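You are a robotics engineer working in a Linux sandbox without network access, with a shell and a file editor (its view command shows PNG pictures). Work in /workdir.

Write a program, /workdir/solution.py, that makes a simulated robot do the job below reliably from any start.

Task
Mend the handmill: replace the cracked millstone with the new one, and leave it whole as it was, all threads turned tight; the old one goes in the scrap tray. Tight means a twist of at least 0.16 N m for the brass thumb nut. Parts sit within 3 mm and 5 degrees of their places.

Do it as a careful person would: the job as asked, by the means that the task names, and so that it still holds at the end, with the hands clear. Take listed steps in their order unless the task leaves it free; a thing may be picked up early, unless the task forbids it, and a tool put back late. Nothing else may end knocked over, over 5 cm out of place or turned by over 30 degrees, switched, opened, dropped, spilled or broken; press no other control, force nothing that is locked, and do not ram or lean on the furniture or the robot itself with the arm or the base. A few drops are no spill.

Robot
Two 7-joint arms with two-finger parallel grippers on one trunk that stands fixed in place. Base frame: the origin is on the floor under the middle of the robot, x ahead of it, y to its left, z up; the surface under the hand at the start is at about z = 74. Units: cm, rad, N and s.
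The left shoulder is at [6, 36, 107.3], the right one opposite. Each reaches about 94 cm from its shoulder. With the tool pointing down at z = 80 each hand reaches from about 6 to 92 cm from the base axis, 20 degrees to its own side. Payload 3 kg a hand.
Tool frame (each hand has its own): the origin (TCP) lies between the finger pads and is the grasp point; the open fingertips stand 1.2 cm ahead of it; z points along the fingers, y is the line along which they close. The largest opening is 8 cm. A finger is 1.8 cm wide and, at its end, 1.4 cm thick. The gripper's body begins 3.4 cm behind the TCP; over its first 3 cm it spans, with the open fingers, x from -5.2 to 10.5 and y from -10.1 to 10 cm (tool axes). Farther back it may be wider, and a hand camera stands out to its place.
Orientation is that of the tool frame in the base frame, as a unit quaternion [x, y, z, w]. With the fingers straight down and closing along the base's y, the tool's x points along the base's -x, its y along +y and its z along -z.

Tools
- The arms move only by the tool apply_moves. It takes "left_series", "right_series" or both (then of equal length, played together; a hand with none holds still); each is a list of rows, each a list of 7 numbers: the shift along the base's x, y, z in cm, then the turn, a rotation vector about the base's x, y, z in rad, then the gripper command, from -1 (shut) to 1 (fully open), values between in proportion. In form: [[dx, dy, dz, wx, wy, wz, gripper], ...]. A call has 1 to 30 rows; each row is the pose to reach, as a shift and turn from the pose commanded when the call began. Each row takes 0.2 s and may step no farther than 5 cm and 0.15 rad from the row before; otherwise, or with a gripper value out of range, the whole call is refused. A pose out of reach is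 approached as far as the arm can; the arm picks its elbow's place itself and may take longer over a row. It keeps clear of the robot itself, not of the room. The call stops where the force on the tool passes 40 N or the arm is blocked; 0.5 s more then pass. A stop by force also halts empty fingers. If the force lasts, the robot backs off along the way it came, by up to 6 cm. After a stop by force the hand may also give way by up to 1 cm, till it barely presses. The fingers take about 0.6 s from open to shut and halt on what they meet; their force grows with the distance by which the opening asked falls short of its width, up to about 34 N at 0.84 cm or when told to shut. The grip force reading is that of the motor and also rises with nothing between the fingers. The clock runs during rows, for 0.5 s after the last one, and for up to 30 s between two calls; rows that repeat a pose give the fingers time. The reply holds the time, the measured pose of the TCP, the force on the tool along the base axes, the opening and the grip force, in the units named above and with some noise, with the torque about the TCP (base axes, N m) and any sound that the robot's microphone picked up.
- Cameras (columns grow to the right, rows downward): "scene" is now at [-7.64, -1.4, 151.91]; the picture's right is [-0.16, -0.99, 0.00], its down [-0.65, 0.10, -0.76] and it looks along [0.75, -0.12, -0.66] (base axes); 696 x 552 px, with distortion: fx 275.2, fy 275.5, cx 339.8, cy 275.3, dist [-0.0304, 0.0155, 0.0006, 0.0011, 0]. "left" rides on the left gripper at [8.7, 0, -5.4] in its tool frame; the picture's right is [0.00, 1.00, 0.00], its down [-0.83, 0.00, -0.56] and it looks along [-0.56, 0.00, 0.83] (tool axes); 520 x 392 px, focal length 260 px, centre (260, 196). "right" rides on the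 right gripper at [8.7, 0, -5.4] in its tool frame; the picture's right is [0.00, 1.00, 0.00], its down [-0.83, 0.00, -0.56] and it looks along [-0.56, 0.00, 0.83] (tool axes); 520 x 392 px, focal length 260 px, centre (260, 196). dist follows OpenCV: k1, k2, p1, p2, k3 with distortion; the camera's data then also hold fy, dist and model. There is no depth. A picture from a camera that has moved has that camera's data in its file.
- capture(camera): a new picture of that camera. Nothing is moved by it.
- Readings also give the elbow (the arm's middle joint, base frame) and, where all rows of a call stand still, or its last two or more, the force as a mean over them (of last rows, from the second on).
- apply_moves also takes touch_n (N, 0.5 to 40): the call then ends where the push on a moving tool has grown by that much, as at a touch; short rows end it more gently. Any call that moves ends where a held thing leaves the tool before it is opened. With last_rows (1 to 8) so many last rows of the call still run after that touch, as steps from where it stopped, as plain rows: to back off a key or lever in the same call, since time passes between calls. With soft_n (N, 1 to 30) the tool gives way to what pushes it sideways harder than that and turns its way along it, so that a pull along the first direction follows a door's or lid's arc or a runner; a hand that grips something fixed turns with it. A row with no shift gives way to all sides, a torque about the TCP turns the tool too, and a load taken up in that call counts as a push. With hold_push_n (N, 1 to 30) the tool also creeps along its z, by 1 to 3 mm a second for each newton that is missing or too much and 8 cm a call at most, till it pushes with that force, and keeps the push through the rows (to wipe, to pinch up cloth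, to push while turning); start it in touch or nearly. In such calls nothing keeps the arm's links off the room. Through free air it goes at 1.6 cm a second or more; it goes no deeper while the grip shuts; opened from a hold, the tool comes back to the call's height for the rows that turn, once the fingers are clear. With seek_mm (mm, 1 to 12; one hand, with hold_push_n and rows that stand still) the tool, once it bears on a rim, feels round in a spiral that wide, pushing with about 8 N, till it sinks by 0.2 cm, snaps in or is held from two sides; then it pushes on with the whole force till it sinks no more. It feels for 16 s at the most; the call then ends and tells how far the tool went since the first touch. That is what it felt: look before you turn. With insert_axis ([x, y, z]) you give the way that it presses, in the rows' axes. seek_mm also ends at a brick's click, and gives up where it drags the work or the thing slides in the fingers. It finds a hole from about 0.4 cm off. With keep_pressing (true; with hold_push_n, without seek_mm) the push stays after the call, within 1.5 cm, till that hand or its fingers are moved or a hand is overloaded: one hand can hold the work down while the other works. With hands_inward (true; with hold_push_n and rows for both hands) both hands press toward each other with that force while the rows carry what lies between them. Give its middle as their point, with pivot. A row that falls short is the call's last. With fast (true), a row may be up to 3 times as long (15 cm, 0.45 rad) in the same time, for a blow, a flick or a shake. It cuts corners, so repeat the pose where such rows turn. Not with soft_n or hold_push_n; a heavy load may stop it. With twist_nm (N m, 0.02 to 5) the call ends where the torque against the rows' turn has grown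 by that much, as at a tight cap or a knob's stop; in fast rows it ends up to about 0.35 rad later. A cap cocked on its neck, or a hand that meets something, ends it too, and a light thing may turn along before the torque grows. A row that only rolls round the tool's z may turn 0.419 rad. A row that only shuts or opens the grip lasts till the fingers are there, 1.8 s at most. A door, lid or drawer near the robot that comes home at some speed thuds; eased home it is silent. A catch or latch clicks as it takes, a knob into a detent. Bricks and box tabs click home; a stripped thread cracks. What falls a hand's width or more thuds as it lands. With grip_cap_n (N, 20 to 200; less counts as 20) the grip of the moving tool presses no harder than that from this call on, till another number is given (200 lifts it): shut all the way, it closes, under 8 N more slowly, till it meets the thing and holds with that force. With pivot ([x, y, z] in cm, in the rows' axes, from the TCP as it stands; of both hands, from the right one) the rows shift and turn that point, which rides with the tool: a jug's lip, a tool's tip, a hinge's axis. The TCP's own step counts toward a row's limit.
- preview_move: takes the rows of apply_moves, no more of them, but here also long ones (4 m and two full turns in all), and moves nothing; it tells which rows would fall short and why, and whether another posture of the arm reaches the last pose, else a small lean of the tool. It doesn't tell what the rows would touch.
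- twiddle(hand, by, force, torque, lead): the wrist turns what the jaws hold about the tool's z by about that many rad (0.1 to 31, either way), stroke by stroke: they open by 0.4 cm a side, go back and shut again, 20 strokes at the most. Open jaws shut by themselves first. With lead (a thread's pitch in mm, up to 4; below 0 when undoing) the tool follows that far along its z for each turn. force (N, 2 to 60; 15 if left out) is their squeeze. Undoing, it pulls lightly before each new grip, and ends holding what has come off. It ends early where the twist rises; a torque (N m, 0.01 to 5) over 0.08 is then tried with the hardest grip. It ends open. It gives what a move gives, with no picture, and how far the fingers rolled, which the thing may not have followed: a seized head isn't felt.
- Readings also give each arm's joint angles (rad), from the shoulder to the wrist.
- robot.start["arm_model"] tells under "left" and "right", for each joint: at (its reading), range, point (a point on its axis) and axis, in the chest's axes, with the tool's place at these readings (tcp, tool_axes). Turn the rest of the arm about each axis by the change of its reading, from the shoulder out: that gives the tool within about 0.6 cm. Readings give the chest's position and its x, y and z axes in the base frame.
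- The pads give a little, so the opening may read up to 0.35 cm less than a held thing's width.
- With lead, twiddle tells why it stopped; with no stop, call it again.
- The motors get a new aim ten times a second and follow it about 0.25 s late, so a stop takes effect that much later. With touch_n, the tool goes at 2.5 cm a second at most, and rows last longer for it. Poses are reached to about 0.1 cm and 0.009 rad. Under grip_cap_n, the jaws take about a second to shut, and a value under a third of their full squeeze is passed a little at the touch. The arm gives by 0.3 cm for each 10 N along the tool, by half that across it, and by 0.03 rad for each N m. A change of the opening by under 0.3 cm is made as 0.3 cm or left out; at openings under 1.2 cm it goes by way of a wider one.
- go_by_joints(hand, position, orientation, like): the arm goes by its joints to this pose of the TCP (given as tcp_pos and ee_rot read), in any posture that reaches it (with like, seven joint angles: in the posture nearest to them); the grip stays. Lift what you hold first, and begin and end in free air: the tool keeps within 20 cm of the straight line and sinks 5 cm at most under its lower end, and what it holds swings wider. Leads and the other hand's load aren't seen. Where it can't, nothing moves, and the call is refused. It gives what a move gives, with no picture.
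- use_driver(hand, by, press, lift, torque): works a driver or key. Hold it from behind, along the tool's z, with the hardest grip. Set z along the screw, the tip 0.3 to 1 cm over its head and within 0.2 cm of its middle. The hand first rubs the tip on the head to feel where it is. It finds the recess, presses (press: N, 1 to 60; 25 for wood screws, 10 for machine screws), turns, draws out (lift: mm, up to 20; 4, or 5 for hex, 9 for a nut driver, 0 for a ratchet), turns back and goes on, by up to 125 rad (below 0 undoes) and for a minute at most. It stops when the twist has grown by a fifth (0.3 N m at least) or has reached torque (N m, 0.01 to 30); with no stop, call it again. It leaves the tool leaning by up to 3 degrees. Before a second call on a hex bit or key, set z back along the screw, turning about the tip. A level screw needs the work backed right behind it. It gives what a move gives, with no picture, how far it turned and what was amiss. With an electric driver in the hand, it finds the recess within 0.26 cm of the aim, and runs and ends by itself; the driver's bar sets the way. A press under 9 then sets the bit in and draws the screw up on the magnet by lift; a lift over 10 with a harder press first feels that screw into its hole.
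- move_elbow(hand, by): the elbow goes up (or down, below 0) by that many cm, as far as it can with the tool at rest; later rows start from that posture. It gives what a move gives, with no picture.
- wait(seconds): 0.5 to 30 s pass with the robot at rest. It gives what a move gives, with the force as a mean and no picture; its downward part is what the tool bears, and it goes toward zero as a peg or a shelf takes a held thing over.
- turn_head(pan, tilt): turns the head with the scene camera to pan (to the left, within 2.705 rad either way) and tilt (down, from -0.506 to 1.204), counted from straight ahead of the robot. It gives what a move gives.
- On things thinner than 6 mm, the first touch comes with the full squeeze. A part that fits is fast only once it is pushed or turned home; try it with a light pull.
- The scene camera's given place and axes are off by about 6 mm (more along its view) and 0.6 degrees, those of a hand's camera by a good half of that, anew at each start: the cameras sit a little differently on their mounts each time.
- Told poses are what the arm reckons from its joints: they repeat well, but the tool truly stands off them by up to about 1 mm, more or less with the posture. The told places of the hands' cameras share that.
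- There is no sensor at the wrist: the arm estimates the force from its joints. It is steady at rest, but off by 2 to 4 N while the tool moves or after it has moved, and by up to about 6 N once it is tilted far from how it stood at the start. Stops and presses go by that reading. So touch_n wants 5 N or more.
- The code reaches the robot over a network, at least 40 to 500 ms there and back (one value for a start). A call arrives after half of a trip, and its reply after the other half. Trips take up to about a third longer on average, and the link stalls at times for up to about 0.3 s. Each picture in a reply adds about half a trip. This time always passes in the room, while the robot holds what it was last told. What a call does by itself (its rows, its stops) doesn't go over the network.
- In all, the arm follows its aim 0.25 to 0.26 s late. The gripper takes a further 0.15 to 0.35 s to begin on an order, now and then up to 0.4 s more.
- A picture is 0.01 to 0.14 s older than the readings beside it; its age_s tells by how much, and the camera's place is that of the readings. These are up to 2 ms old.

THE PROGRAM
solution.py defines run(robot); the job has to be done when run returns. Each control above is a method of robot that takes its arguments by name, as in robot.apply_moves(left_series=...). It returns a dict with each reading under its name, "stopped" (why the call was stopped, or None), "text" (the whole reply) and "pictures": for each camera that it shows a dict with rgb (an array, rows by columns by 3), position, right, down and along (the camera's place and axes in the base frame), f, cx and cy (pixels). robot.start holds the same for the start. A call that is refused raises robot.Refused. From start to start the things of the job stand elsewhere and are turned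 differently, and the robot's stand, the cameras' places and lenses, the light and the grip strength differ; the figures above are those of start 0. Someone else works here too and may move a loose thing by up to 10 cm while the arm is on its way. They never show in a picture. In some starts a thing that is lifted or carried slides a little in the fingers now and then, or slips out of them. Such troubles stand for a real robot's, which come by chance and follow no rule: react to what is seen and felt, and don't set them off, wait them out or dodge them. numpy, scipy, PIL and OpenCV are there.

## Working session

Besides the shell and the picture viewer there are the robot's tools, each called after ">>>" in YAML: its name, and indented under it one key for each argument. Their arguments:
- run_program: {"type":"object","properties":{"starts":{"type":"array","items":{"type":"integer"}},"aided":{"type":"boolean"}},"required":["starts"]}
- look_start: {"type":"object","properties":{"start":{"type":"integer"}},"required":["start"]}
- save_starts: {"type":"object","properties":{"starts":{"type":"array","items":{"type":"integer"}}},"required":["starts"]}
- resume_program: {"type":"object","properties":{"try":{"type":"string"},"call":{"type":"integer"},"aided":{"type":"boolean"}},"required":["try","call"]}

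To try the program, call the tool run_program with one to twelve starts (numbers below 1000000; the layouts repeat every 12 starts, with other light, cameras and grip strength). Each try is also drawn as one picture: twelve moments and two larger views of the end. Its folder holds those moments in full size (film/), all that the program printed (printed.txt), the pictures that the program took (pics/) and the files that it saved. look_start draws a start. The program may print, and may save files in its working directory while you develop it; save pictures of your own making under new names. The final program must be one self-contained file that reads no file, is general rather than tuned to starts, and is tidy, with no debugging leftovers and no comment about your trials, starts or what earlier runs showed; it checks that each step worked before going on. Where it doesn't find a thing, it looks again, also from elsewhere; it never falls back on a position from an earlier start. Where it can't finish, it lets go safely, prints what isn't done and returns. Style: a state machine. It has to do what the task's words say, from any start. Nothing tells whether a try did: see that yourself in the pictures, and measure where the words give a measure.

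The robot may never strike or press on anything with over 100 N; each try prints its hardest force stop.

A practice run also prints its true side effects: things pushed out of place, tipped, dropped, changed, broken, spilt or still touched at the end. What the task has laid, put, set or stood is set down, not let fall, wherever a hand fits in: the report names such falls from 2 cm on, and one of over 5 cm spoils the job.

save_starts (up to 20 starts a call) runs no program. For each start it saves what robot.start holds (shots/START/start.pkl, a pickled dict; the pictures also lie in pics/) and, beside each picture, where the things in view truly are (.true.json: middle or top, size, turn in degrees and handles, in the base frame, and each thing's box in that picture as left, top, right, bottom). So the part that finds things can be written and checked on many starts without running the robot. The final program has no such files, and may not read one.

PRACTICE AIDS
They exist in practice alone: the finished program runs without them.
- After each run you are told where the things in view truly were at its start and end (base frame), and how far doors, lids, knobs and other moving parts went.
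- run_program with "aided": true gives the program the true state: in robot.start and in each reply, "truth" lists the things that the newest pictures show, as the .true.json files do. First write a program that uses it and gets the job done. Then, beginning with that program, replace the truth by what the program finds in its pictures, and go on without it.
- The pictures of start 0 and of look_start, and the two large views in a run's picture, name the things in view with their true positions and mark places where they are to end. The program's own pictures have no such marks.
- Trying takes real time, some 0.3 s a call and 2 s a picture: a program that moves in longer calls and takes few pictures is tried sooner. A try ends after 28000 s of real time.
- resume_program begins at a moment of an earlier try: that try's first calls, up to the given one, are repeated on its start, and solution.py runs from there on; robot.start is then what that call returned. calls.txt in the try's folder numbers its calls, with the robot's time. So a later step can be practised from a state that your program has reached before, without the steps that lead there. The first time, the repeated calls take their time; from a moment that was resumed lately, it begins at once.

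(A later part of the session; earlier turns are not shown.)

```bash
cd /workdir && cat src/c_vision.py src/d_bench.py
```

```text
# ---------------------------------------------------------------- seeing

# log(red / green) and log(green / blue) of each colour, counted from those of the table's wood
TINTS = np.float32([(0, 0), (-0.16, -0.21), (0.16, -0.16), (0.08, 0.25), (0.14, 0.03)])
# how far a pose is likely to be off, as a shift and a turn
FIXED = (1e-5,) * 6
UPRIGHT = (1, 1, 0.03, 1e-4, 1e-4, 0.2)
ANY_WAY = (1, 1, 1, 0.2, 0.2, 0.2)
ON_SPINDLE = (0.02, 0.02, 0.1, 0.01, 0.01, 0.1)
IN_FINGERS = (0.5, 0.05, 0.5, 0.01, 0.1, 0.02)
# ever narrower widths (pixels) within which edges are matched
ROUGH, FINE, NEAR = (4, 3, 2, 1.4), (3, 2, 1.4, 1, 0.7), (10, 7, 5, 3, 2, 1.4, 1)


def colours_in(rgb):
    light = np.log(cv2.GaussianBlur(rgb.astype(np.float32), (0, 0), 1) + 5)
    tint = light[..., :2] - light[..., 1:]
    some, wood = tint[::4, ::4].reshape(-1, 2), np.float32([0.23, 0.3])
    for reach in (0.14, 0.1, 0.06, 0.06):
        wood = np.median(np.vstack([wood, some[norm(some - wood) < reach]]), 0)
    return norm(tint[:, :, None] - wood - TINTS).argmin(-1)


class View:
    """One picture of a hand's camera, with where that camera and its hand stood."""

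    def __init__(self, picture, mount, tool, opening):
        self.rgb, self.f = picture["rgb"], picture["f"]
        self.size = np.array(self.rgb.shape[1::-1])
        self.centre = np.array([picture["cx"], picture["cy"]]) - 0.5
        self.told = np.eye(4)
        self.told[:3] = np.transpose([picture[k] for k in ("right", "down", "along", "position")])
        self.camera = self.told @ mount
        self.tool, self.fingers = tool, [(fingers(opening), tool)]
        self.colours = colours_in(self.rgb)
        smooth = cv2.GaussianBlur(np.log(self.rgb.astype(np.float32) + 15), (0, 0), 0.7)
        self.slopes = [cv2.Scharr(smooth, -1, *d, scale=1 / 32) for d in ((1, 0), (0, 1))]
        self.grain = np.median(norm(self.slopes[0]))

    def project(self, points, camera=None):
        p = apply(inverse(self.camera if camera is None else camera), points)
        return self.centre + self.f * p[..., :2] / np.maximum(p[..., 2:], 1e-3)

    def pixels(self, points):
        """Rows and columns of points, and which of them lie in the picture."""
        p = self.project(points)
        whole = np.clip(p + 0.5, 0, self.size - 1).astype(int)
        return whole[..., 1], whole[..., 0], ((p > 4) & (p < self.size - 5)).all(-1)

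    def shows(self, points, others):
        seen = self.pixels(points)[2]
        for shape, T in others:
            back = inverse(T)
            seen[seen] = ~shape.hides(apply(back, self.camera[:3, 3]), apply(back, points[seen]))
        return seen

    def witness(self, others):
        """A function that tells for points of given colours whether something new is seen there.

        It gives 1 for that colour where the other things don't account for it, a little where
        they do, -1 for another colour, and 0 for a point that can't be seen.
        """
        rows, columns = np.mgrid[1:self.size[1] + 1:3, 1:self.size[0] + 1:3]
        rays = 200 * np.c_[(np.c_[columns.ravel(), rows.ravel()] - self.centre) / self.f, np.ones(rows.size)]
        depth, expected = np.full(rows.shape, np.inf), np.full(rows.shape, UNKNOWN)
        for shape, T in others + self.fingers:
            camera = inverse(T) @ self.camera
            t, colour = (a.reshape(rows.shape) for a in shape.hit(camera[:3, 3], rays @ camera[:3, :3].T))
            expected, depth = np.where(200 * t < depth, colour, expected), np.minimum(200 * t, depth)
        seen = np.array([ndimage.maximum_filter(self.colours == c, 5) for c in range(UNKNOWN)])
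        known = np.array([ndimage.maximum_filter(np.isin(expected, (c, UNKNOWN)), 5) for c in range(UNKNOWN)])

        def tell(points, colours):
            row, column, inside = self.pixels(points)
            visible = (points - self.camera[:3, 3]) @ self.camera[:3, 2] < depth[row // 3, column // 3] + 0.5
            worth = np.where(known[colours, row // 3, column // 3], 0.3, 1.0)
            return inside * visible * np.where(seen[colours, row, column], worth, -1.0)
        return tell

    def outline(self, shape, T, others, spacing=3.5):
        """The visible edge points of a shape at T: in its own frame, as pixels, and their normals."""
        eye = apply(inverse(T), self.camera[:3, 3])
        points, ways = shape.edges(eye, spacing * norm(eye - shape.middle) / self.f)
        seen = self.shows(apply(T, points), others + self.fingers)
        pixels = self.project(apply(T, points[seen]))
        run = unit(self.project(apply(T, points[seen] + 0.01 * ways[seen])) - pixels)
        return points[seen], pixels, run[:, ::-1] * (-1, 1)

    def crossings(self, pixels, normals, reach):
        """Offsets and strengths (0 to 1) of the picture's edges on each pixel's normal."""
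        steps = np.arange(-reach - 1, reach + 1.5)
        lines = pixels[:, None] + steps[:, None] * normals[:, None]
        run = (normals[:, ::-1] * (1, -1))[:, None]
        gx, gy = (sum(cv2.remap(slope, np.float32(lines + k * run), None, cv2.INTER_LINEAR)
                      for k in (-1.7, 0, 1.7)) / 3 for slope in self.slopes)
        nx, ny = normals.T[..., None, None]
        across, beside = norm(gx * nx + gy * ny), norm(gx * ny - gy * nx)
        before, here, after = across[:, :-2], across[:, 1:-1], across[:, 2:]
        peak = (here > before) & (here >= after)
        offsets = steps[1:-1] + peak * 0.5 * (after - before) / (2 * here - before - after + 1e-9)
        contrast = np.maximum(here - 2 * beside[:, 1:-1], 0) ** 2
        return offsets, peak * contrast / (contrast + (1.5 * self.grain + 0.015) ** 2)


def fit(views, arrange, spread, blurs, others=()):
    """Lay model edges onto picture edges.

    arrange(x) gives the (shape, pose) pairs and a change of the camera's mount for the
    unknowns x, whose likely sizes are in spread. Edges are matched ever more narrowly,
    within each of the blurs (pixels) in turn. Returns x and the share of the model's
    edges that the pictures bear out.
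    """
    spread = np.array(spread, float)
    x, support = np.zeros(len(spread)), 0.0
    for blur in blurs:
        (things, change), *trials = [arrange(x + dx) for dx in np.vstack([0 * x, 1e-4 * np.eye(len(x))])]
        found = []
        for view in views:
            camera, view.camera = view.camera, view.camera @ change
            for i, (shape, T) in enumerate(things):
                points, pixels, normals = view.outline(shape, T, [*things[:i], *things[i + 1:], *others])
                if len(points) > 8:
                    rates = [((view.project(apply(t[i][1], points), camera @ c) - pixels) * normals).sum(1)
                             for t, c in trials]
                    found.append((np.transpose(rates) / 1e-4, *view.crossings(pixels, normals, int(3 * blur + 2))))
            view.camera = camera
        if not found:
            return x, 0.0
        J, offsets, strengths = map(np.vstack, zip(*found))
        dx, prior = np.zeros(len(x)), (2 * blur / spread) ** 2
        for _ in range(8):
            weights = strengths * np.exp(-0.5 * ((offsets - (J @ dx)[:, None]) / blur) ** 2)
            support = weights.max(1).mean()
            weights /= weights.sum(1, keepdims=True) + 0.3
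            dx = np.linalg.solve(J.T * weights.sum(1) @ J + np.diag(prior),
                                 J.T @ (weights * offsets).sum(1) - prior * x)
        x = x + dx
    return x, support


def refine(views, shape, T, others, spread, blurs=FINE, axes=None):
    """One shape's pose by its edges, and their support; spread holds in the given axes, or its own."""
    axes = T @ pose(shape.middle) if axes is None else axes

    def placed(x):
        return axes @ pose(x[:3], x[3:]) @ inverse(axes) @ T
    x, support = fit(views, lambda x: ([(shape, placed(x))], np.eye(4)), spread, blurs, others)
    return placed(x), support


def agreement(views, shape, T, others):
    """The share of a shape's visible points that show its colours, and the share that is visible."""
    dots, colours = shape.dots()
    told = np.array([view.witness(others)(apply(T, dots), colours) for view in views])
    return (told > 0).sum() / max(np.count_nonzero(told), 1), (told != 0).mean()


def best_spin(views, shape, T, others, period):
    """T turned about its own axis to where the edges agree best."""
    spins = [refine(views, shape, T @ level(yaw=yaw), others, (*FIXED[:5], 0.1), (2, 1), axes=T)
             for yaw in np.arange(0, period, 0.2)]
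    return max(spins, key=lambda spin: spin[1], default=(T,))[0]


def search(views, shape, others, ground, upright):
    """The few likeliest poses of a shape by its colours: upright on the ground (points), or any way over it."""
    witnesses = [view.witness(others) for view in views]
    dots, colours = shape.dots()
    circle = 1.1 * shape.radius * np.c_[np.cos(around(12)), np.sin(around(12))]

    def rate(turns, middles):
        points = (dots - shape.middle) @ turns.as_matrix().transpose(0, 2, 1) + middles[:, None]
        return np.mean([tell(points, colours).mean(1)
                        - (tell(middles[:, None] + circle @ view.camera[:3, :2].T, shape.colours[0]) == 1).mean(1)
                        for view, tell in zip(views, witnesses)], 0)

    grid = np.vstack([ground + height * UP for height in ([1.2] if upright else np.arange(0.8, 19))])
    votes = sum(tell(grid, shape.colours[0]) for tell in witnesses)
    anchors = RANDOM.choice(grid[votes >= max(votes.max() - 1.0, min(votes.max(), 0.9))], 8000)
    turns = Rotation.from_quat(RANDOM.normal(size=(8000, 4)) * ((0, 0, 1, 1) if upright else 1))
    middles = anchors + turns.apply(shape.middle - RANDOM.choice(dots[colours == shape.colours[0]], 8000))
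    if upright:
        middles[:, 2] = ground[0, 2] + shape.middle[2]
    order = np.argsort(-rate(turns, middles))
    cells = np.c_[middles[order] // shape.radius, order % (2 if upright else 12)]
    best = order[np.sort(np.unique(cells, axis=0, return_index=True)[1])[:60]]
    for size in (0.3, 0.2, 0.15, 0.1, 0.07, 0.05, 0.03):
        best = np.repeat(best, 40)
        steps = RANDOM.normal(0, size, (len(best), 6)) * ((1, 1, 0, 0, 0, 1) if upright else 1)
        steps[::40] = 0
        turns = Rotation.from_rotvec(steps[:, 3:]) * turns[best]
        middles = middles[best] + 0.6 * shape.radius * steps[:, :3]
        scores = rate(turns, middles)
        best = scores.reshape(-1, 40).argmax(1) + np.arange(0, len(scores), 40)
    found = []
    for i in sorted(best, key=lambda i: -scores[i]):
        T = pose(middles[i], turns[i].as_rotvec()) @ pose(-shape.middle)
        differs = all(shape.distance(apply(inverse(F) @ T, dots)).max() > 0.18 * shape.radius for F in found)
        if differs and scores[i] > max(0.1, 0.6 * scores.max()):
            found.append(T)
    return found[:3 if upright else 8]


# ---------------------------------------------------------------- the things and where they are

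Place = Enum("Place", "UNKNOWN TABLE TRAY MILL ASTRAY HAND")
Pinch = namedtuple("Pinch", "point yaws width cost")


class Thing:
    """period is the turn after which it looks the same; seat and mouth are the heights over the
    table at which it sits in the mill and at which it begins to fit on."""

    def __init__(self, name, shape, period, seat=None, mouth=None, pinches=()):
        self.name, self.shape, self.period = name, shape, period
        self.seat, self.mouth, self.pinches = seat, mouth, pinches
        self.pose, self.place, self.views, self.first_yaw = None, Place.UNKNOWN, [], 0.0

    @property
    def middle(self):
        return apply(self.pose, self.shape.middle)


class Bench:
    """What is known of the table and the things on it."""

    def __init__(self):
        boss = [Pinch((0, 0, 3.1), around(4), 4.6, 0)]
        self.mill = Thing("mill", FRAME, np.pi / 2)
        self.tray = Thing("scrap tray", TRAY, np.pi)
        self.old = Thing("cracked stone", STONE, np.pi / 2, 5.0, SPINDLE_TOP, boss)
        self.new = Thing("new stone", STONE, np.pi / 2, 5.0, SPINDLE_TOP, boss)
        self.crank = Thing("crank", CRANK, 2 * np.pi, 7.2, 9.4, [
            Pinch((8, 0, 6.2), around(2) + np.pi / 2, 2.0, 0), Pinch((8, 0, 6.2), around(8), 2.0, 2),
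            Pinch((5.2, 0, 0.65), around(2), 2.14, 3), Pinch((0, 0, 0.65), around(2), 6.6, 3)])
        self.hopper = Thing("hopper", HOPPER, np.pi, 8.8, 13.65, [
            Pinch((0, 0, 5.4), around(16), 1.8, 0), Pinch((0, 0, 0.1), around(16), 4.3, 3)])
        self.nut = Thing("thumb nut", NUT, 0, 14.85, SPINDLE_TOP, [Pinch((0, 0, 1.35), around(16), 3.13, 0)])
        self.stack = [self.new, self.crank, self.hopper, self.nut]
        self.parts = [self.old, *self.stack]
        self.things = [self.mill, self.tray, *self.parts]
        self.z = 74.0
        self.cells = np.stack(np.mgrid[30:130, -90:90], -1)
        self.table, self.top, self.clutter = None, None, []

    def points(self, mask):
        return np.c_[self.cells[mask], np.full(mask.sum(), self.z)]

    @property
    def ground(self):
        return [(self.table, level(z=self.z))]

    def solids(self, *without):
        return self.clutter + [(t.shape, t.pose) for t in self.things
                               if t.place is not Place.UNKNOWN and t not in without]

    def at(self, *places):
        return [part for part in self.parts if part.place in places]

    def seat_of(self, part):
        """Where a part belongs in the mill; the crank goes by the stone that it sits on."""
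        yaw = part.first_yaw
        if part is self.crank and self.new.place is Place.MILL:
            yaw += wrap(yaw_of(self.new.pose) - yaw, np.pi / 2)
        return level(*self.mill.pose[:3, 3] + part.seat * UP, yaw)

    def bare_cells(self, views):
        """The largest patch of the table's plane that shows bare wood, and all cells that nothing known hides."""
        points = self.points(np.ones(self.cells.shape[:2], bool))
        seen = np.array([view.shows(points, self.solids()) for view in views])
        wood = np.array([view.colours[view.pixels(points)[:2]] == WOOD for view in views])
        wood, seen = ((a & seen).any(0).reshape(self.cells.shape[:2]) for a in (wood, seen))
        labels, _ = ndimage.label(ndimage.binary_opening(wood, np.ones((4, 4))))
        return labels == max(np.bincount(labels[labels > 0], minlength=1).argmax(), 1), seen

    def map_table(self, views):
        x, y = self.cells[self.bare_cells(views)[0]].T
        if len(x) < 1000:
            return False
        (front, back), (right, left) = (
            (np.percentile([a[b == line].min() for line in set(b)], 60),
             np.percentile([a[b == line].max() for line in set(b)], rank)) for a, b, rank in ((x, y, 80), (y, x, 30)))
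        self.table = Shape(WOOD, block(front, back, right, left, -4, 0))
        self.top = ((self.cells >= (front, right)) & (self.cells <= (back, left))).all(-1)
        return True

    def map_clutter(self, views):
        """Whatever is on the table, is larger than a part and isn't known counts as a tall obstacle."""
        self.clutter = []
        bare, seen = self.bare_cells(views)
        covered = ndimage.binary_closing(seen & ~bare, np.ones((9, 9))) & ~bare & self.top
        labels, count = ndimage.label(ndimage.binary_opening(covered, np.ones((13, 13))))
        for label in range(1, count + 1):
            outline = cv2.approxPolyDP(cv2.convexHull(np.float32(self.cells[labels == label])), 0.8, True)
            self.clutter.append((Shape(UNKNOWN, upright_prism(outline[:, 0], 0, 28)), level(z=self.z)))

    def put(self, thing, T, views):
        """Note a thing's pose, and the kind of place that this is."""
        thing.place, thing.pose, thing.views = Place.ASTRAY, T, list(views)
        if tilt_of(T) > 0.08:
            return
        if thing.seat and apart(T, self.seat_of(thing)) < 0.4:
            thing.place, thing.pose = Place.MILL, level(*self.seat_of(thing)[:3, 3], yaw_of(T))
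        elif thing.seat and self.in_tray(thing):
            thing.place, thing.pose = Place.TRAY, standing(T, self.z + 0.4)
        elif abs(T[2, 3] - self.z) < 0.35:
            thing.place, thing.pose = Place.TABLE, standing(T, T[2, 3])

    def in_tray(self, part):
        skin = apply(inverse(self.tray.pose) @ part.pose, part.shape.skin)
        return (abs(skin[:, :2]) < TRAY.high[:2]).all() and skin[:, 2].min() < 1.0

    def locate(self, thing, views, any_way=False):
        """Search the views for a thing. Returns its likeliest pose, or None, and whether that is sure."""
        shape, others = thing.shape, self.solids(thing)
        scene, ground = others + self.ground, self.points(self.top)
        guesses = [(T, UPRIGHT) for T in search(views, shape, scene, ground, True)]
        if any_way:
            over = pose(shape.middle, (np.pi, 0, 0)) @ pose(-shape.middle)
            loose = [T for T, _ in guesses[:1]] + search(views, shape, scene, ground, False)
            guesses += [(T, ANY_WAY) for T in loose + [T @ over for T in loose[:4]] + [self.seat_of(thing)]]
        best, merit = None, 0.0
        for T, spread in guesses:
            T, support = refine(views, shape, T, others, spread, ROUGH + (1,))
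            resting = not any_way or abs(gap([(shape, T)], scene)) < 0.5
            support *= min(agreement(views, shape, T, scene)[0] / 0.7, 1) * (1 if resting else 0.5)
            if support > 1.05 * merit:
                best, merit = (T, spread), support
        if best is None:
            return None, False
        T, spread = best
        if shape in (STONE, HOPPER):
            T = best_spin(views, shape, T, others, thing.period)
        T = refine(views, shape, T, others, spread)[0]
        return T if thing.pose is None else spun_towards(T, thing.pose, thing.period), merit > 0.36

    def note_stack(self, views):
        """Note how the parts are turned in the mill as it stands at first."""
        for part in (self.old, self.crank, self.hopper, self.nut):
            self.put(part, self.seat_of(part), [])
        for part in (self.crank, self.hopper):
            part.pose = best_spin(views, part.shape, part.pose, self.solids(part, self.old), part.period)
            part.first_yaw = yaw_of(part.pose)
        self.old.first_yaw = self.new.first_yaw = self.crank.first_yaw
        self.old.pose = self.seat_of(self.old)

    def fit_mill(self, views, blurs, calibrate=False):
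        """Measure the mill's pose, with all that sits in it. Returns the change of the mount, and the support."""
        members, start = [self.mill, *self.at(Place.MILL)], self.mill.pose

        def arrange(x):
            change = start @ level(*x[:4]) @ inverse(start)
            return [(t.shape, change @ t.pose) for t in members], pose(x[4:7], x[7:]) if calibrate else np.eye(4)
        spread = [0.5, 0.5, 0.5, 0.02, 0.4, 0.4, 0.8] + [0.008] * 3 if calibrate else [0.05, 0.05, 0.02, 0.001]
        x, support = fit(views, arrange, spread, blurs, self.solids(*members))
        placed, mount = arrange(x)
        if support > 0.3:
            for thing, (_, T) in zip(members, placed):
                thing.pose = T
        return mount, support

    def confirm(self, thing, view, blurs=FINE):
        """Measure a resting thing anew, if the view shows it about where it was."""
        if thing.place is Place.MILL:
            self.fit_mill([view], FINE)
        spread = {Place.MILL: ON_SPINDLE, Place.ASTRAY: ANY_WAY}.get(thing.place, UPRIGHT)
        views, others = [*thing.views[-3:], view], self.solids(thing)
        T = refine(views, thing.shape, thing.pose, others, spread, blurs)[0]
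        support = refine([view], thing.shape, T, others, FIXED, (1.4,))[1]
        if support > 0.3 and agreement([view], thing.shape, T, others + self.ground)[0] > 0.5:
            self.put(thing, T, views)
        else:
            thing.place = Place.UNKNOWN
        return thing.place is not Place.UNKNOWN

    def check_bystanders(self, view, *without):
        """Notice loose things that are no longer where they were, and find them if they are in view."""
        for thing in self.things[1:]:
            if thing.place in (Place.TABLE, Place.TRAY, Place.ASTRAY) and thing not in without:
                if view.pixels(thing.middle)[2]:
                    share, visible = agreement([view], thing.shape, thing.pose, self.solids(thing) + self.ground)
                    if visible > 0.5 and share < 0.45:
                        self.spot_again(thing, view)

    def spot_again(self, thing, view):
        thing.place = Place.UNKNOWN
        T, sure = self.locate(thing, [view])
        if sure:
            self.put(thing, T, [view])
        return sure
```

```bash
cd /workdir && cat src/e_arm.py src/f_plan.py
```

```text
# ---------------------------------------------------------------- the arms

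class Trouble(Exception):
    """A step didn't go as it should."""


class Arm:
    """One arm with its hand and camera. The readings are shared by both arms."""

    ROLL = 2.55

    def __init__(self, robot, readings, name):
        self.robot, self.readings, self.name = robot, readings, name
        self.side = 1 if name == "left" else -1
        self.shoulder = np.add(readings["chest position"], readings["arm_model"][name]["point"][0])
        self.home = tool_pose(self.shoulder + (46, -4 * self.side, 6), 0)
        self.mount, self.opening = np.eye(4), 8.0

    def read(self, what):
        return self.readings[f"{self.name}_{what}"]

    @property
    def pose(self):
        return pose(self.read("tcp_pos"), Rotation.from_quat(self.read("ee_rot")).as_rotvec())

    @property
    def width(self):
        return self.read("grip_width")

    def from_shoulder(self, T):
        return T[:3, 3] - 20.7 * T[:3, 2] - self.shoulder

    def spare_reach(self, T):
        line = self.from_shoulder(T)
        ahead = line @ T[:3, 2]
        return 71.9 - np.hypot(ahead, norm(line - ahead * T[:3, 2]) - 8.8)

    def roll(self, T):
        """How far the wrist is rolled from the middle of its range."""
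        x, y, _ = (0.4 * UP - unit(self.from_shoulder(T) * (1, 1, 0))) @ T[:3, :3]
        return wrap(np.arctan2(y, x) + self.side * np.pi / 4)

    def strain(self, T):
        """How awkward a pose is for the arm; infinite if it can't be taken."""
        spare, roll, lean = self.spare_reach(T), abs(self.roll(T)), np.pi - tilt_of(T)
        if spare < 0.3 or roll > self.ROLL + 0.2 or lean > 1.3:
            return np.inf
        return 0.25 * max(4 - spare, 0) + 0.5 * (roll / self.ROLL) ** 4 + 2 * lean + 2 * max(-T[2, 0], 0)

    def body(self, T, opening):
        return [(fingers(opening), T), (PALM, T), (WRIST, T @ level(yaw=self.roll(T) - self.side * np.pi / 4))]

    def coordinates(self, T):
        """Position, swing from the vertical, and yaw as the wrist has to be wound for it."""
        swing = unit(np.cross(-UP, T[:3, 2])) * (np.pi - tilt_of(T))
        x, y, _ = (pose(turn=-swing) @ T)[:3, 1]
        line = self.from_shoulder(T)
        wound = np.arctan2(line[1], line[0]) + self.roll(T) - self.side * np.pi / 4
        return np.r_[T[:3, 3], swing, wound + wrap(np.arctan2(-x, y) - wound)]

    def line(self, A, B, step):
        a, b = self.coordinates(A), self.coordinates(B)
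        count = 1 + int(max(norm((b - a)[:3]) / step, (norm((b - a)[3:6]) + abs((b - a)[6])) / 0.14))
        return [pose(c[:3], c[3:6]) @ tool_pose((0, 0, 0), c[6]) for c in np.linspace(a, b, count + 1)]

    def call(self, control, **arguments):
        reply = getattr(self.robot, control)(**arguments)
        self.readings.update(reply)
        if "left the tool" in (reply["stopped"] or ""):
            raise Trouble("a part slipped from the fingers")
        return reply

    def series(self, steps):
        return {f"{self.name}_series": [[*map(float, shift), *map(float, turn), self.opening / 4 - 1]
                                        for shift, turn in steps]}

    def send(self, steps, **options):
        return self.call("apply_moves", **self.series(steps), **options)["stopped"]

    def can_pass(self, *poses):
        way = [self.pose]
        for T in poses:
            way += self.line(way[-1], T, 10)[:0:-9][::-1]
        reply = self.robot.preview_move(**self.series([difference(way[0], T) for T in way[1:]]))
        return "fall short" not in reply["text"]

    def move(self, T, step, **options):
        """Go straight to a pose. Returns why the move was stopped, or None."""
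        way = self.line(self.pose, T, step)
        for i in range(0, len(way) - 1, 21):
            stopped = self.send([difference(way[i], P) for P in way[i + 1:i + 22]], **options)
            if stopped:
                return stopped
        shift, turn = difference(self.pose, T)
        return "out of reach" if norm(shift) > 0.7 or norm(turn) > 0.06 else None

    def feel(self, T, force=8, step=0.5):
        """Go slowly, and stop at a touch. Returns whether the way was free."""
        return not self.move(T, step, touch_n=force)

    def go(self, T, step=4.0, **options):
        stopped = self.move(T, step, **options)
        if stopped:
            raise Trouble(f"the {self.name} hand didn't get through: {stopped}")

    def creep(self, T, force=10):
        self.go(T, 0.5, touch_n=force)

    def settle(self, T):
        for _ in range(4):
            shift, turn = difference(self.pose, T)
            if norm(shift) > 0.05 or norm(turn) > 0.007:
                self.creep(T)

    def open(self, opening):
        self.opening = opening
        self.send([((0, 0, 0), (0, 0, 0))])

    def wind(self, way, pitch=0.0):
        """Roll the wrist to one end (1 is anticlockwise from above) along a thread. Returns the rise."""
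        angle = way * self.ROLL - self.roll(self.pose)
        angles = np.linspace(0, angle, 2 + int(abs(angle) / 0.4))[1:]
        if self.send([(pitch * a / (2 * np.pi) * UP, a * UP) for a in angles]):
            raise Trouble("the wrist was stopped while turning the nut")
        return pitch * angle / (2 * np.pi)

    def look(self):
        picture = self.call("capture", camera=self.name)["pictures"][self.name]
        return View(picture, self.mount, self.pose, round(self.width, 1))

    def viewpoints(self, target, distance, floor):
        """Poses in reach and no lower than floor, from which the camera sees a point from three sides."""
        outward = unit((target - self.shoulder) * (1, 1, 0))
        for turn, lean in ((0.0, 0.0), (1.5, 0.0), (2.85, 0.6)):
            T = tool_pose(target, np.arctan2(outward[1], outward[0]) - self.side * turn, lean)
            T = T @ pose((0.45 * distance - 8.7, 0, 5.4 - 0.9 * distance))
            T[2, 3] = max(T[2, 3], floor + 4 * lean)
            for _ in range(80):
                if self.spare_reach(T) < 1.5:
                    T = moved(T, -0.5 * outward)
            yield T


# ---------------------------------------------------------------- planning

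Plan = namedtuple("Plan", "arm part grasp width opening aim goal")


def grasps(part):
    """The tool's poses in a part's frame, each with its cost, the width held and the opening."""
    for pinch in part.pinches:
        for yaw, lean, back, play in itertools.product(pinch.yaws, around(20), (0, 1.05), (2.4, 0.9)):
            grasp = tool_pose(pinch.point, yaw, lean) @ level(z=-back)
            yield pinch.cost + 1.5 * back + (play < 1), grasp, pinch.width, min(pinch.width + play, 8.0)


def hover(bench, T):
    """The pose over T from which the hand looks before it goes down."""
    return raised(T, max(6.0, bench.z + 12 - T[2, 3]))


def over_spindle(bench, part, P):
    """How far a part at P has to rise to pass over the spindle."""
    return max(bench.mill.pose[2, 3] + SPINDLE_TOP + 1.3 - apply(P, part.shape.skin)[:, 2].min(), 0)


def crowding(bench, arm, part, P, grasp, opening):
    """How tight it is for the open hand on its way down to a part at P; infinite if it doesn't fit."""
    least = 3.0
    for height in (0, 1.5, 3.5, 6, 10):
        body = arm.body(raised(P @ grasp, height), opening)
        if gap(body, bench.ground + [(part.shape, P)]) < 0.03:
            return np.inf
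        least = min(least, gap(body, bench.solids(part)))
        if least < 0.15:
            return np.inf
    return max(1.5 - least, 0)


def effort(bench, arm, part, P, grasp, high):
    """The strain of holding a part at P, and over it."""
    rise = over_spindle(bench, part, P) if high else 6.0
    return max(arm.strain(P @ grasp), arm.strain(raised(P @ grasp, rise)))


def squarely(grasp):
    """Whether a grasp holds the nut so that the wrist can turn it on its thread."""
    return np.pi - tilt_of(grasp) < 0.06 and norm(grasp[:2, 3]) < 0.25 and grasp[2, 3] < 2.1


def free_spots(bench, arms, part):
    """Upright poses on the table with their costs: near, roomy, far from its edges and well in reach."""
    shape, grip = part.shape, pose(part.pinches[0].point, (0, np.pi, 0))
    fitter = max(arms, key=lambda arm: arm.spare_reach(bench.seat_of(part) @ grip))
    points = bench.points(bench.top & (bench.cells % 2 == 0).all(-1))
    edge = -bench.table.pieces[0].sideways(points)
    spots = []
    for yaw in yaw_of(part.pose) + around(4):
        T = level(yaw=yaw) @ pose(-shape.middle * (1, 1, 0))
        outline = apply(T, shape.skin[::12] * (1, 1, 0)) + 0.3 * UP
        spread = (points[:, None] + outline).reshape(-1, 3)
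        room = np.min([other.distance(apply(inverse(P), spread), 8.0).reshape(len(points), -1).min(1)
                       for other, P in bench.solids(part)], 0)
        spare = np.array([fitter.spare_reach(pose(p) @ T @ grip) for p in points])
        cost = (0.04 * norm(points - bench.mill.pose[:3, 3]) + 0.02 * norm(points - part.middle)
                + 0.05 * (8 - room) ** 2 + 0.02 * np.maximum(20 - edge, 0) ** 2 + 0.05 * np.maximum(7 - spare, 0) ** 2)
        cost[(room < 1.5) | (edge < shape.radius + 3)] = np.inf
        for _ in range(6):
            best = cost.argmin()
            spots.append((cost[best], pose(points[best]) @ T))
            cost[norm(points - points[best]) < 7] = np.inf
    return spots


def goals(bench, arms, part, aim):
    """The poses in which a part may be put at a kind of place, with their costs."""
    if aim is Place.TABLE:
        return free_spots(bench, arms, part)
    if aim is Place.TRAY:
        return [(0, bench.tray.pose @ level(z=0.4, yaw=yaw)) for yaw in around(16)]
    ways = {bench.new: 4, bench.nut: 16}.get(part, 1)
    return [(0, bench.seat_of(part) @ level(yaw=yaw)) for yaw in around(ways)]


def best_plan(bench, arms, part, aim, picks):
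    """The cheapest way to a goal from picks, which are (cost, arm, grasp, width, opening), or None."""
    ends = sorted(goals(bench, arms, part, aim), key=lambda end: end[0])
    held, high = part.place is Place.HAND, Place.MILL in (aim, part.place)
    options = []
    for cost, arm, grasp, width, opening in picks:
        cost += 0 if held else effort(bench, arm, part, part.pose, grasp, high)
        if np.isfinite(cost) and (squarely(grasp) or not (part is bench.nut and high)):
            for extra, goal in ends:
                if (goal @ grasp)[2, 2] < -0.25:
                    winding = abs(arm.roll(goal @ grasp) - arm.roll(part.pose @ grasp))
                    total = cost + extra + effort(bench, arm, part, goal, grasp, high) + 0.15 * winding
                    options.append((total, Plan(arm, part, grasp, width, opening, aim, goal)))
    tightness, best, least = {}, None, np.inf
    for total, plan in sorted(options, key=lambda option: option[0]):
        if total > least - 0.5 or np.isinf(total):
            break
        key = plan.arm, id(plan.grasp)
        if key not in tightness:
            tightness[key] = 0 if held else crowding(bench, plan.arm, part, part.pose, plan.grasp, plan.opening)
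        total += tightness[key]
        if total < least:
            total += crowding(bench, plan.arm, part, plan.goal, plan.grasp, plan.opening)
        if total < least and plan.arm.can_pass(part.pose @ plan.grasp, plan.goal @ plan.grasp):
            best, least = plan, total
    return best
```

```bash
cd /workdir && cat src/g_job.py dev/footer.py
```

```text
# ---------------------------------------------------------------- the job

State = Enum("State", "SURVEY CALIBRATE DECIDE FIND APPROACH GRIP UNSCREW LIFT CARRY SET_DOWN FIT "
                      "SCREW TIGHTEN RELEASE INSPECT RECOVER DONE GIVE_UP")


class Mending:
    """The state machine. Each state is the method of its name, and returns the next state."""

    def __init__(self, robot):
        readings = dict(robot.start)
        self.robot, self.bench = robot, Bench()
        self.arms = [Arm(robot, readings, name) for name in ("left", "right")]
        self.plan, self.failed_picks, self.tight, self.problem = None, [], False, ""

    def run(self):
        state, troubles = State.SURVEY, 0
        for _ in range(400):
            try:
                state = getattr(self, state.name.lower())()
            except (Trouble, self.robot.Refused) as trouble:
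                self.problem, troubles = str(trouble), troubles + 1
                state = State.RECOVER if troubles < 25 else State.GIVE_UP
            if state in (State.DONE, State.GIVE_UP):
                break
        self.finish(state is State.DONE)

    # -------- what several states share

    @property
    def load(self):
        return next(iter(self.bench.at(Place.HAND)), None)

    def travel(self, arm, T):
        """Go up, across at the least height that is clear, and down; the other arm makes way first."""
        for other in self.arms:
            if other is not arm and T is not arm.home and apart(other.pose, other.home) > 1:
                self.travel(other, other.home)
        load, start = self.load, arm.pose
        obstacles = self.bench.solids(load) + self.bench.ground

        def is_clear(P):
            carried = [(load.shape, P @ inverse(self.plan.grasp))] if load else []
            return gap(arm.body(P, round(arm.width)), obstacles) > 1.2 and gap(carried, obstacles) > 1.0
        low, high = sorted((start[2, 3], T[2, 3]))
        for height in np.arange(high if load else low, high + 25):
            A, B = (raised(P, max(height - P[2, 3], 0)) for P in (start, T))
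            if all(map(is_clear, arm.line(A, B, 1.5))):
                break
        else:
            raise Trouble("there is no clear way for the hand")
        if apart(start, A) > 0.1:
            arm.creep(A, 15)
        arm.go(B, 2.0 if load else 4.0)
        if apart(B, T) > 0.1:
            arm.creep(T)

    def look_round(self, arm, target, distance):
        views = []
        for T in arm.viewpoints(target, distance, self.bench.z + 21):
            self.travel(arm, T)
            if arm.opening < 8:
                arm.open(8.0)
            views.append(arm.look())
        return views

    def nearest_arm(self, point):
        return min(self.arms, key=lambda arm: norm(point - arm.shoulder))

    def check_width(self):
        if abs(self.plan.arm.width - self.plan.width) > 0.45:
            raise Trouble(f"the {self.plan.part.name} isn't between the fingers")

    def check_load(self):
        """Feel that the part is still held, and see how it lies in the fingers."""
        self.check_width()
        arm, part = self.plan.arm, self.plan.part
        view, others = arm.look(), self.bench.solids(part)

        def seen(sink, swing):
            guess = view.tool @ pose((0, 0, sink), (0, swing, 0)) @ inverse(self.plan.grasp)
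            return refine([view], part.shape, guess, others, IN_FINGERS, NEAR if sink else NEAR[3:], view.tool)
        T, support = max(seen(0, 0), seen(0.3, 0), key=lambda result: result[1])
        if support < 0.4:
            tries = itertools.starmap(seen, itertools.product((-0.3, 0.1, 0.5, 1.0), (-0.25, 0, 0.25)))
            T, support = max((T, support), *tries, key=lambda result: result[1])
        if support < 0.25:
            raise Trouble(f"the {part.name} can't be made out in the fingers")
        part.pose, self.plan = T, self.plan._replace(grasp=inverse(T) @ view.tool)
        return view

    def held_pose(self):
        return self.plan.arm.pose @ inverse(self.plan.grasp)

    def redirect(self, *aims):
        """Choose a new goal for the part that is held."""
        arm, part, grasp, width, opening = self.plan[:5]
        part.pose = self.held_pose()
        for aim in aims:
            plan = best_plan(self.bench, self.arms, part, aim, [(0, arm, grasp, width, opening)])
            if plan:
                self.plan = plan
                return State.CARRY
        self.problem = f"there is nowhere to put the {part.name}"
        return State.GIVE_UP

    def jobs(self):
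        """The moves (part, place) that would bring the work on, the most pressing first."""
        bench = self.bench
        built = list(itertools.takewhile(self.sits_right, bench.stack))
        wanted = bench.stack[len(built):][:1]
        blocking = [part for part in bench.at(Place.MILL) if part not in built]
        astray = [part for part in bench.at(Place.ASTRAY, Place.TRAY) if part is not bench.old]
        for part in sorted(astray, key=lambda part: -part.middle[2]):
            yield part, Place.TABLE
        if any(norm((part.middle - bench.mill.middle)[:2]) < 5 for part in astray):
            return
        if blocking and blocking[-1] is not bench.old:
            yield blocking[-1], Place.TABLE
        elif bench.old.place is not Place.TRAY:
            yield from ((bench.old, Place.TRAY), (bench.old, Place.TABLE))
        else:
            yield from itertools.product(wanted, (Place.MILL, Place.TABLE))

    def sits_right(self, part):
        off = wrap(yaw_of(part.pose) - part.first_yaw, part.period) if part.period else 0
        return part.place is Place.MILL and abs(off) < np.radians(4.5)

    # -------- the states

    def survey(self):
        """Find the table, the mill, the tray and the new stone from above."""
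        bench, views = self.bench, []
        for inward, ahead in ((0, 0), (12, 4), (-12, 8)):
            for arm in self.arms:
                arm.go(arm.home)
            for arm in self.arms:
                if inward:
                    arm.go(moved(arm.home, (ahead, -arm.side * inward, 0)))
                views.append(arm.look())
            if bench.map_table(views):
                for thing in (bench.mill, bench.tray, bench.new):
                    if thing is bench.new:
                        bench.note_stack(views)
                        bench.map_clutter(views)
                    T, sure = bench.locate(thing, views)
                    if not sure:
                        self.problem = f"the {thing.name} wasn't found"
                        break
                    bench.put(thing, standing(T, bench.z), [])
                else:
                    return State.CALIBRATE
        return State.GIVE_UP

    def calibrate(self):
        """Each hand looks at the mill from three sides, which tells its place and the camera's."""
        bench = self.bench
        for arm in sorted(self.arms, key=lambda arm: -norm(bench.mill.middle - arm.shoulder)):
            views = self.look_round(arm, bench.hopper.middle, 17)
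            change, support = bench.fit_mill(views, (8, 6, 4, *FINE), calibrate=True)
            if support < 0.4:
                raise Trouble("the mill doesn't look as it should")
            arm.mount = arm.mount @ change
            for view in views:
                view.camera = view.told @ arm.mount
            bench.note_stack(views)
        bench.z = bench.mill.pose[2, 3]
        return State.DECIDE

    def decide(self):
        """Choose the next part to move, and the hand, grasp and goal for it."""
        if any(thing.place is Place.UNKNOWN for thing in self.bench.things):
            return State.FIND
        jobs = list(self.jobs())
        if not jobs and self.tight:
            return State.INSPECT
        for part, aim in jobs or [(self.bench.nut, Place.MILL)]:
            picks = [(cost + 2 * sum(np.allclose(part.pose @ grasp, T, atol=0.3) for T in self.failed_picks),
                      arm, grasp, *rest) for cost, grasp, *rest in grasps(part) for arm in self.arms]
            self.plan = best_plan(self.bench, self.arms, part, aim, picks)
            if self.plan:
                return State.APPROACH
            self.problem = f"no hand can get at the {part.name}"
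        return State.GIVE_UP

    def find(self):
        """Look for a missing thing from several sides: where it last was, then all over the table."""
        bench = self.bench
        thing = next(thing for thing in bench.things if thing.place is Place.UNKNOWN)
        middle = bench.mill.pose[:3, 3]
        targets = [np.r_[thing.middle[:2], bench.z + 3]] + [middle + (0, y, 3) for y in (-22, 22, 0, -48, 48)]
        for _ in range(10):
            if not targets:
                break
            target = targets.pop(0)
            views = self.look_round(self.nearest_arm(target), target, 27)
            T, sure = bench.locate(thing, views, any_way=thing is not bench.tray)
            if T is not None and norm((apply(T, thing.shape.middle) - target)[:2]) > 10:
                targets.insert(0 if sure else len(targets), apply(T, thing.shape.middle))
            elif sure:
                bench.put(thing, T, views)
                bench.check_bystanders(views[-1], thing)
                return State.DECIDE
        self.problem = f"the {thing.name} can't be found"
        return State.GIVE_UP

    def approach(self):
        """Bring the open hand over the part, and see that it is still there."""
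        arm, part, grasp = self.plan[:3]
        before = part.pose
        self.travel(arm, hover(self.bench, before @ grasp))
        arm.open(self.plan.opening)
        view = arm.look()
        there = self.bench.confirm(part, view, (8, 5, *FINE))
        self.bench.check_bystanders(view, part)
        return State.GRIP if there and apart(before, part.pose) < 1.5 else State.DECIDE

    def grip(self):
        """Go down round the part, look once more, and shut the fingers."""
        arm, part, grasp = self.plan[:3]
        self.failed_picks.append(part.pose @ grasp)
        arm.creep(raised(part.pose @ grasp, (arm.pose - part.pose @ grasp)[2, 3]))
        if not arm.feel(part.pose @ grasp) and apart(arm.pose, part.pose @ grasp) > 0.4:
            raise Trouble(f"the hand met something on its way to the {part.name}")
        if not self.bench.confirm(part, arm.look()):
            raise Trouble(f"the {part.name} is no longer where it was")
        arm.settle(part.pose @ grasp)
        arm.open(0.0)
        self.check_width()
        self.failed_picks.pop()
        if part is self.bench.nut and part.place is Place.MILL:
            return State.TIGHTEN if self.plan.aim is Place.MILL else State.UNSCREW
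        return State.LIFT

    def unscrew(self):
        """Turn the nut stroke by stroke, till it comes away with a light pull."""
        arm, self.tight = self.plan.arm, False
        position = arm.pose[:3, 3]
        for _ in range(11):
            position[2] += arm.wind(1, PITCH)
            risen = (self.held_pose() - self.bench.seat_of(self.bench.nut))[2, 3]
            if risen > THREAD - 0.25 and arm.feel(raised(arm.pose, 0.6), 6, 0.125):
                return State.LIFT
            self.grip_again(position, -1)
        raise Trouble("the nut doesn't come off")

    def grip_again(self, position, way):
        arm = self.plan.arm
        arm.open(self.plan.width + 1.1)
        arm.wind(way)
        arm.settle(tool_pose(position, arm.coordinates(arm.pose)[6]))
        arm.open(0.0)
        self.check_width()

    def lift(self):
        """Draw the part straight up, off the spindle if it is on it."""
        bench, (arm, part) = self.bench, self.plan[:2]
        on_spindle = norm((part.pose - bench.mill.pose)[:2, 3]) < 3
        rise = over_spindle(bench, part, self.held_pose()) if on_spindle else 2.5
        if not arm.feel(raised(arm.pose, rise), 8 if part is bench.nut else 20):
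            if part is bench.nut and on_spindle:
                return State.UNSCREW
            raise Trouble(f"the {part.name} sticks")
        part.place = Place.HAND
        self.check_load()
        return State.CARRY

    def carry(self):
        """Bring the part over its goal."""
        arm, part, grasp, _, _, aim, goal = self.plan
        rise = over_spindle(self.bench, part, goal) if aim is Place.MILL else 3.5
        self.travel(arm, raised(goal @ grasp, rise))
        self.check_width()
        return State.FIT if aim is Place.MILL else State.SET_DOWN

    def set_down(self):
        """See that the place is as it was, and lower the part till it stands."""
        bench, view = self.bench, self.check_load()
        arm, part, grasp, _, _, aim, goal = self.plan
        bench.check_bystanders(view)
        if aim is Place.TRAY:
            if not (bench.confirm(bench.tray, view, (6, *FINE)) or bench.spot_again(bench.tray, view)):
                return self.redirect(Place.TABLE)
            if apart(goal, bench.tray.pose) > 1.2:
                return self.redirect(Place.TRAY, Place.TABLE)
        elif gap([(part.shape, goal)], bench.solids(part)) < 1.0:
            return self.redirect(Place.TABLE)
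        arm.creep(raised(goal @ grasp, 0.8))
        arm.feel(raised(goal @ grasp, -0.7), 8 if part.shape is STONE else 6, 0.2)
        if abs((self.held_pose() - goal)[2, 3]) > 0.5:
            raise Trouble(f"the {part.name} didn't come to stand")
        return State.RELEASE

    def align(self, height, offset):
        """Hold the part square over its seat, with its foot at a height over the table."""
        bench, (arm, part) = self.bench, self.plan[:2]
        for _ in range(4):
            bench.fit_mill([self.check_load()], FINE)
            goal = spun_towards(bench.seat_of(part), part.pose, part.period)
            self.plan = self.plan._replace(goal=goal)
            T = moved(goal @ self.plan.grasp, (*offset, height - part.seat))
            if part is bench.nut:
                if not squarely(self.plan.grasp):
                    raise Trouble("the nut lies askew in the fingers")
                T = tool_pose(T[:3, 3], arm.coordinates(arm.pose)[6])
            near = apart(arm.pose, T) < 0.3
            arm.settle(raised(T, (arm.pose - T)[2, 3]))
            arm.settle(T)
            if near:
                break

    def fit(self):
        """Lower the part over the spindle; where it catches, back off and try a little aside."""
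        bench, (arm, part) = self.bench, self.plan[:2]
        if part is bench.nut:
            arm.wind(1)
        for attempt in range(7):
            self.align(part.mouth + 0.7, 0.08 * attempt ** 0.5 * np.array([np.cos(2.4 * attempt), np.sin(2.4 * attempt)]))
            above = arm.pose
            if part is bench.nut:
                if self.start_thread():
                    return State.SCREW
            else:
                arm.feel(raised(above, part.seat - part.mouth - 1.2), 8, 0.3)
                if (self.held_pose() - self.plan.goal)[2, 3] < 0.3:
                    return State.RELEASE
            arm.creep(raised(arm.pose, (above - arm.pose)[2, 3]), 25)
            if part is bench.nut:
                arm.wind(1)
        raise Trouble(f"the {part.name} doesn't go on")

    def start_thread(self):
        """Set the nut on the spindle, give it one stroke, and try with a light pull whether it holds."""
        arm = self.plan.arm
        if arm.feel(raised(arm.pose, -1.6), 6, 0.1):
            return False
        arm.send([(-0.08 * UP, (0, 0, 0))])
        arm.wind(-1, PITCH)
        self.plan.part.pose = self.held_pose()
        return not arm.feel(raised(arm.pose, 0.7), 6, 0.125)

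    def screw(self):
        """Run the nut down its thread, short of the last turn."""
        bench, (arm, nut) = self.bench, self.plan[:2]
        seat = bench.seat_of(nut)
        nut.place = Place.ASTRAY
        left = THREAD - PITCH * arm.ROLL / np.pi
        while True:
            self.grip_again(apply(seat, nut.pinches[0].point) + left * UP, 1)
            if left < 1.5 * PITCH:
                return State.TIGHTEN
            left += arm.wind(-1, PITCH)

    def tighten(self):
        """Turn the nut till the twist is well over what counts as tight."""
        arm = self.plan.arm
        for _ in range(3):
            reply = arm.call("twiddle", hand=arm.name, by=12, force=25, torque=0.3, lead=10 * PITCH)
            arm.opening = self.plan.opening
            if "rose to the torque" in reply["text"]:
                self.tight = True
                return State.RELEASE
        raise Trouble("the nut doesn't get tight")

    def release(self):
        """Let go, draw back, and see that the part stays as it was put."""
        bench, (arm, part) = self.bench, self.plan[:2]
        T = self.plan.goal if self.plan.aim is Place.MILL else self.held_pose()
        arm.open(self.plan.opening)
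        bench.put(part, standing(T, self.plan.goal[2, 3]), [])
        arm.creep(hover(bench, arm.pose), 15)
        bench.confirm(part, arm.look(), (5, *FINE))
        return State.DECIDE

    def inspect(self):
        """Look the finished mill and the tray over."""
        bench = self.bench
        for things, distance in (([bench.tray, bench.old], 27), (bench.stack, 19)):
            target = np.mean([thing.middle for thing in things], 0)
            arm = self.nearest_arm(target)
            self.travel(arm, next(arm.viewpoints(target, distance, bench.z + 21)))
            view = arm.look()
            for thing in things:
                bench.confirm(thing, view)
        return State.DECIDE if list(self.jobs()) or bench.tray.place is Place.UNKNOWN else State.DONE

    def recover(self):
        """Put down what is still held; else free the hand, and have the part looked for."""
        if self.plan is None:
            return State.DECIDE if self.bench.nut.views else State.SURVEY
        arm, part = self.plan[:2]
        if self.load and abs(arm.width - self.plan.width) < 0.45:
            arm.feel(raised(arm.pose, 1.5), 25)
            return self.redirect(Place.TABLE)
        if self.load:
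            part.pose = self.held_pose()
        part.place = Place.UNKNOWN
        arm.open(max(self.plan.opening, arm.width))
        arm.feel(raised(arm.pose, max(self.bench.z + 21 - arm.pose[2, 3], 0)), 20)
        return State.DECIDE

    def finish(self, done):
        """Let go of anything still held, take the hands away, and say how it went."""
        bench = self.bench
        for arm in self.arms:
            try:
                if self.load and arm is self.plan.arm:
                    arm.feel(raised(arm.pose, bench.z - arm.pose[2, 3]))
                    self.load.place = Place.UNKNOWN
                if arm.opening == 0:
                    arm.open(min(arm.width + 1.5, 8.0))
                arm.feel(raised(arm.pose, max(bench.z + 23 - arm.pose[2, 3], 0)), 20)
                arm.go(arm.home)
            except (Trouble, self.robot.Refused) as trouble:
                print(f"The {arm.name} hand couldn't draw back: {trouble}.")
        if done:
            print("The mill is whole and tight with the new stone in it; the cracked one is in the scrap tray.")
            return
        missing = [f"the {part.name} isn't in the mill" for part in bench.stack if part.place is not Place.MILL]
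        missing += ["the cracked stone isn't in the tray"] * (bench.old.place is not Place.TRAY)
        missing += ["the nut hasn't been tightened"] * (not self.tight)
        print(f"Not finished, because {self.problem}: {'; '.join(missing) or 'the last check is missing'}.")


def run(robot):
    Mending(robot).run()


# ======== development logging (not part of the final program)
import pickle, sys, time, traceback
np.set_printoptions(suppress=True, precision=2, linewidth=200)
TN = {'thumb nut': 'brass thumb nut', 'hopper': 'tin handmill hopper', 'crank': 'wooden handmill crank', 'cracked stone': 'cracked millstone', 'new stone': 'new millstone', 'scrap tray': 'scrap tray'}
class Spy:
    def __init__(s, r):
        s.r = r; s.start = r.start; s.Refused = r.Refused; s.n = 0; s.t = 0; s.log = []; s.truth = {}; s.note(r.start); s.last = dict(r.start); s.hook = None
    def note(s, o):
        for t in o.get('truth') or []: s.truth[t['name']] = (s.n, t)
    def __getattr__(s, name):
        def f(**k):
            if s.hook: k = s.hook(name, k) or k
            o = getattr(s.r, name)(**k); s.n += 1; s.note(o); s.t = o.get('t', s.t); s.last.update(o)
            s.log.append((s.n, name, k, {a: b for a, b in o.items() if a != 'pictures'}))
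            h = k.get('hand') or ('left' if 'left_series' in k else 'right')
            if o.get('stopped'): say('    stop', name, o['stopped'][:60], np.array(o[h + '_tcp_pos']), 'F', o[h + '_contact_force'], [l for l in o['text'].split('\n') if 'rolled' in l])
            for l in o['text'].split('\n'):
                if l.startswith('heard') or 'fall short' in l: say('    ', l[:150])
            return o
        return f
def say(*a): print(SPY.n, '%.0f' % SPY.t, *a, file=OUT, flush=True)
def err(th, T=None):
    T = th.pose if T is None else T
    if T is None: return 'None'
    m = apply(T, th.shape.middle); s = '%s yaw %.1f tilt %.1f' % (m, np.degrees(yaw_of(T)), np.degrees(tilt_of(T)))
    n, t = SPY.truth.get(TN.get(th.name), (0, None))
    if t: s += ' | err(%d) %s yaw %.1f tt %s' % (SPY.n - n, m - t['centre'], np.degrees(wrap(yaw_of(T) - np.radians(t['yaw']), th.period or 1e-6)), t['tilt'])
    return s
def wrapm(cls, name, after=None, before=None):
    f = getattr(cls, name) if cls else globals()[name]
    def g(*a, **k):
        if before: before(*a, **k)
        try: r = f(*a, **k)
        except Exception as e:
            if before: say('  !!', repr(e))
            raise
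        if after: after(r, *a, **k)
        return r
    setattr(cls, name, g) if cls else globals().__setitem__(name, g)
LAST = {}
def snapshot(job):
    b = job.bench
    return dict(things={t.name: (t.pose, t.place.name, t.first_yaw) for t in b.things}, z=b.z, mounts={a.name: a.mount for a in job.arms}, tight=job.tight, openings={a.name: a.opening for a in job.arms},
                top=b.top, table=b.table.pieces[0].top[:, :2] if b.top is not None else None, clutter=[c.pieces[0].top[:, :2] for c, _ in b.clutter],
                plan=job.plan and (job.plan.arm.name, job.plan.part.name, job.plan.grasp, job.plan.width, job.plan.opening, job.plan.aim.name, job.plan.goal))
def restore(job, d):
    b = job.bench
    for t in b.things: t.pose, p, t.first_yaw = d['things'][t.name]; t.place = Place[p]
    b.z, b.top, job.tight = d['z'], d['top'], d['tight']
    if b.top is not None: b.table = Shape(WOOD, upright_prism(d['table'], -4, 0))
    b.clutter = [(Shape(UNKNOWN, upright_prism(c, 0, 28)), level(z=b.z)) for c in d['clutter']]
    for a in job.arms: a.mount = d['mounts'][a.name]; a.opening = d['openings'][a.name]
    p = d['plan']
    if p: job.plan = Plan([a for a in job.arms if a.name == p[0]][0], [t for t in b.things if t.name == p[1]][0], *p[2:5], Place[p[5]], p[6])
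STATES = []
def instrument():
    for st in State:
        if hasattr(Mending, st.name.lower()):
            wrapm(Mending, st.name.lower(), before=lambda j, st=st: (say(st.name, 'cpu %.0f' % time.process_time()), LAST.update(state=st.name, job=j), STATES.append((SPY.n, st.name, snapshot(j)))))
    wrapm(None, 'fit', lambda r, *a, **k: LAST.update(sup=r[1]))
    wrapm(None, 'agreement', lambda r, *a, **k: LAST.update(ag=r))
    wrapm(Bench, 'confirm', lambda r, b, t, *a: say('  confirm', t.name, r, t.place.name, 'sup %.2f ag %.2f' % (LAST['sup'], LAST['ag'][0]), err(t)))
    wrapm(Bench, 'locate', lambda r, b, t, *a, **k: say('  locate', t.name, r[1], 'sup %.2f' % LAST.get('sup', 0), err(t, r[0])))
    wrapm(Bench, 'fit_mill', lambda r, b, *a, **k: say('  mill', b.mill.pose[:3, 3], 'sup %.2f' % r[1], *(difference(np.eye(4), r[0]) * np.array([[1], [57.3]]) if k else '')))
    wrapm(Mending, 'check_load', lambda r, j: say('  held', j.plan.grasp[:3, 3], 'w', j.plan.arm.width, 'sup %.2f' % LAST['sup'], err(j.plan.part)))
    wrapm(None, 'best_plan', lambda p, b, arms, part, aim, *a: say('  plan', part.name, aim.name, p and (p.arm.name, 'pick', p.arm.coordinates(part.pose @ p.grasp), 'put', p.arm.coordinates(p.goal @ p.grasp), p.opening)))
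    def saved(v, arm):
        pickle.dump(dict(pic=SPY.last['pictures'][arm.name], hand=arm.name, truth=SPY.last.get('truth'), read={k: x for k, x in SPY.last.items() if k != 'pictures'}, snap=snapshot(LAST['job'])), open('%03d_%s.pkl' % (SPY.n, LAST['state'].lower().replace('_', '')), 'wb'))
    wrapm(Arm, 'look', saved)
def experiment(job): pass
def run(robot):
    global SPY, OUT
    OUT = open('out.txt', 'w'); SPY = Spy(robot); instrument()
    try:
        job = Mending(SPY); experiment(job); job.run()
    except Exception: traceback.print_exc(file=OUT); print(traceback.format_exc()[-600:])
    finally:
        OUT.flush(); pickle.dump(SPY.log, open('log.pkl', 'wb')); pickle.dump(STATES, open('states.pkl', 'wb'))
```

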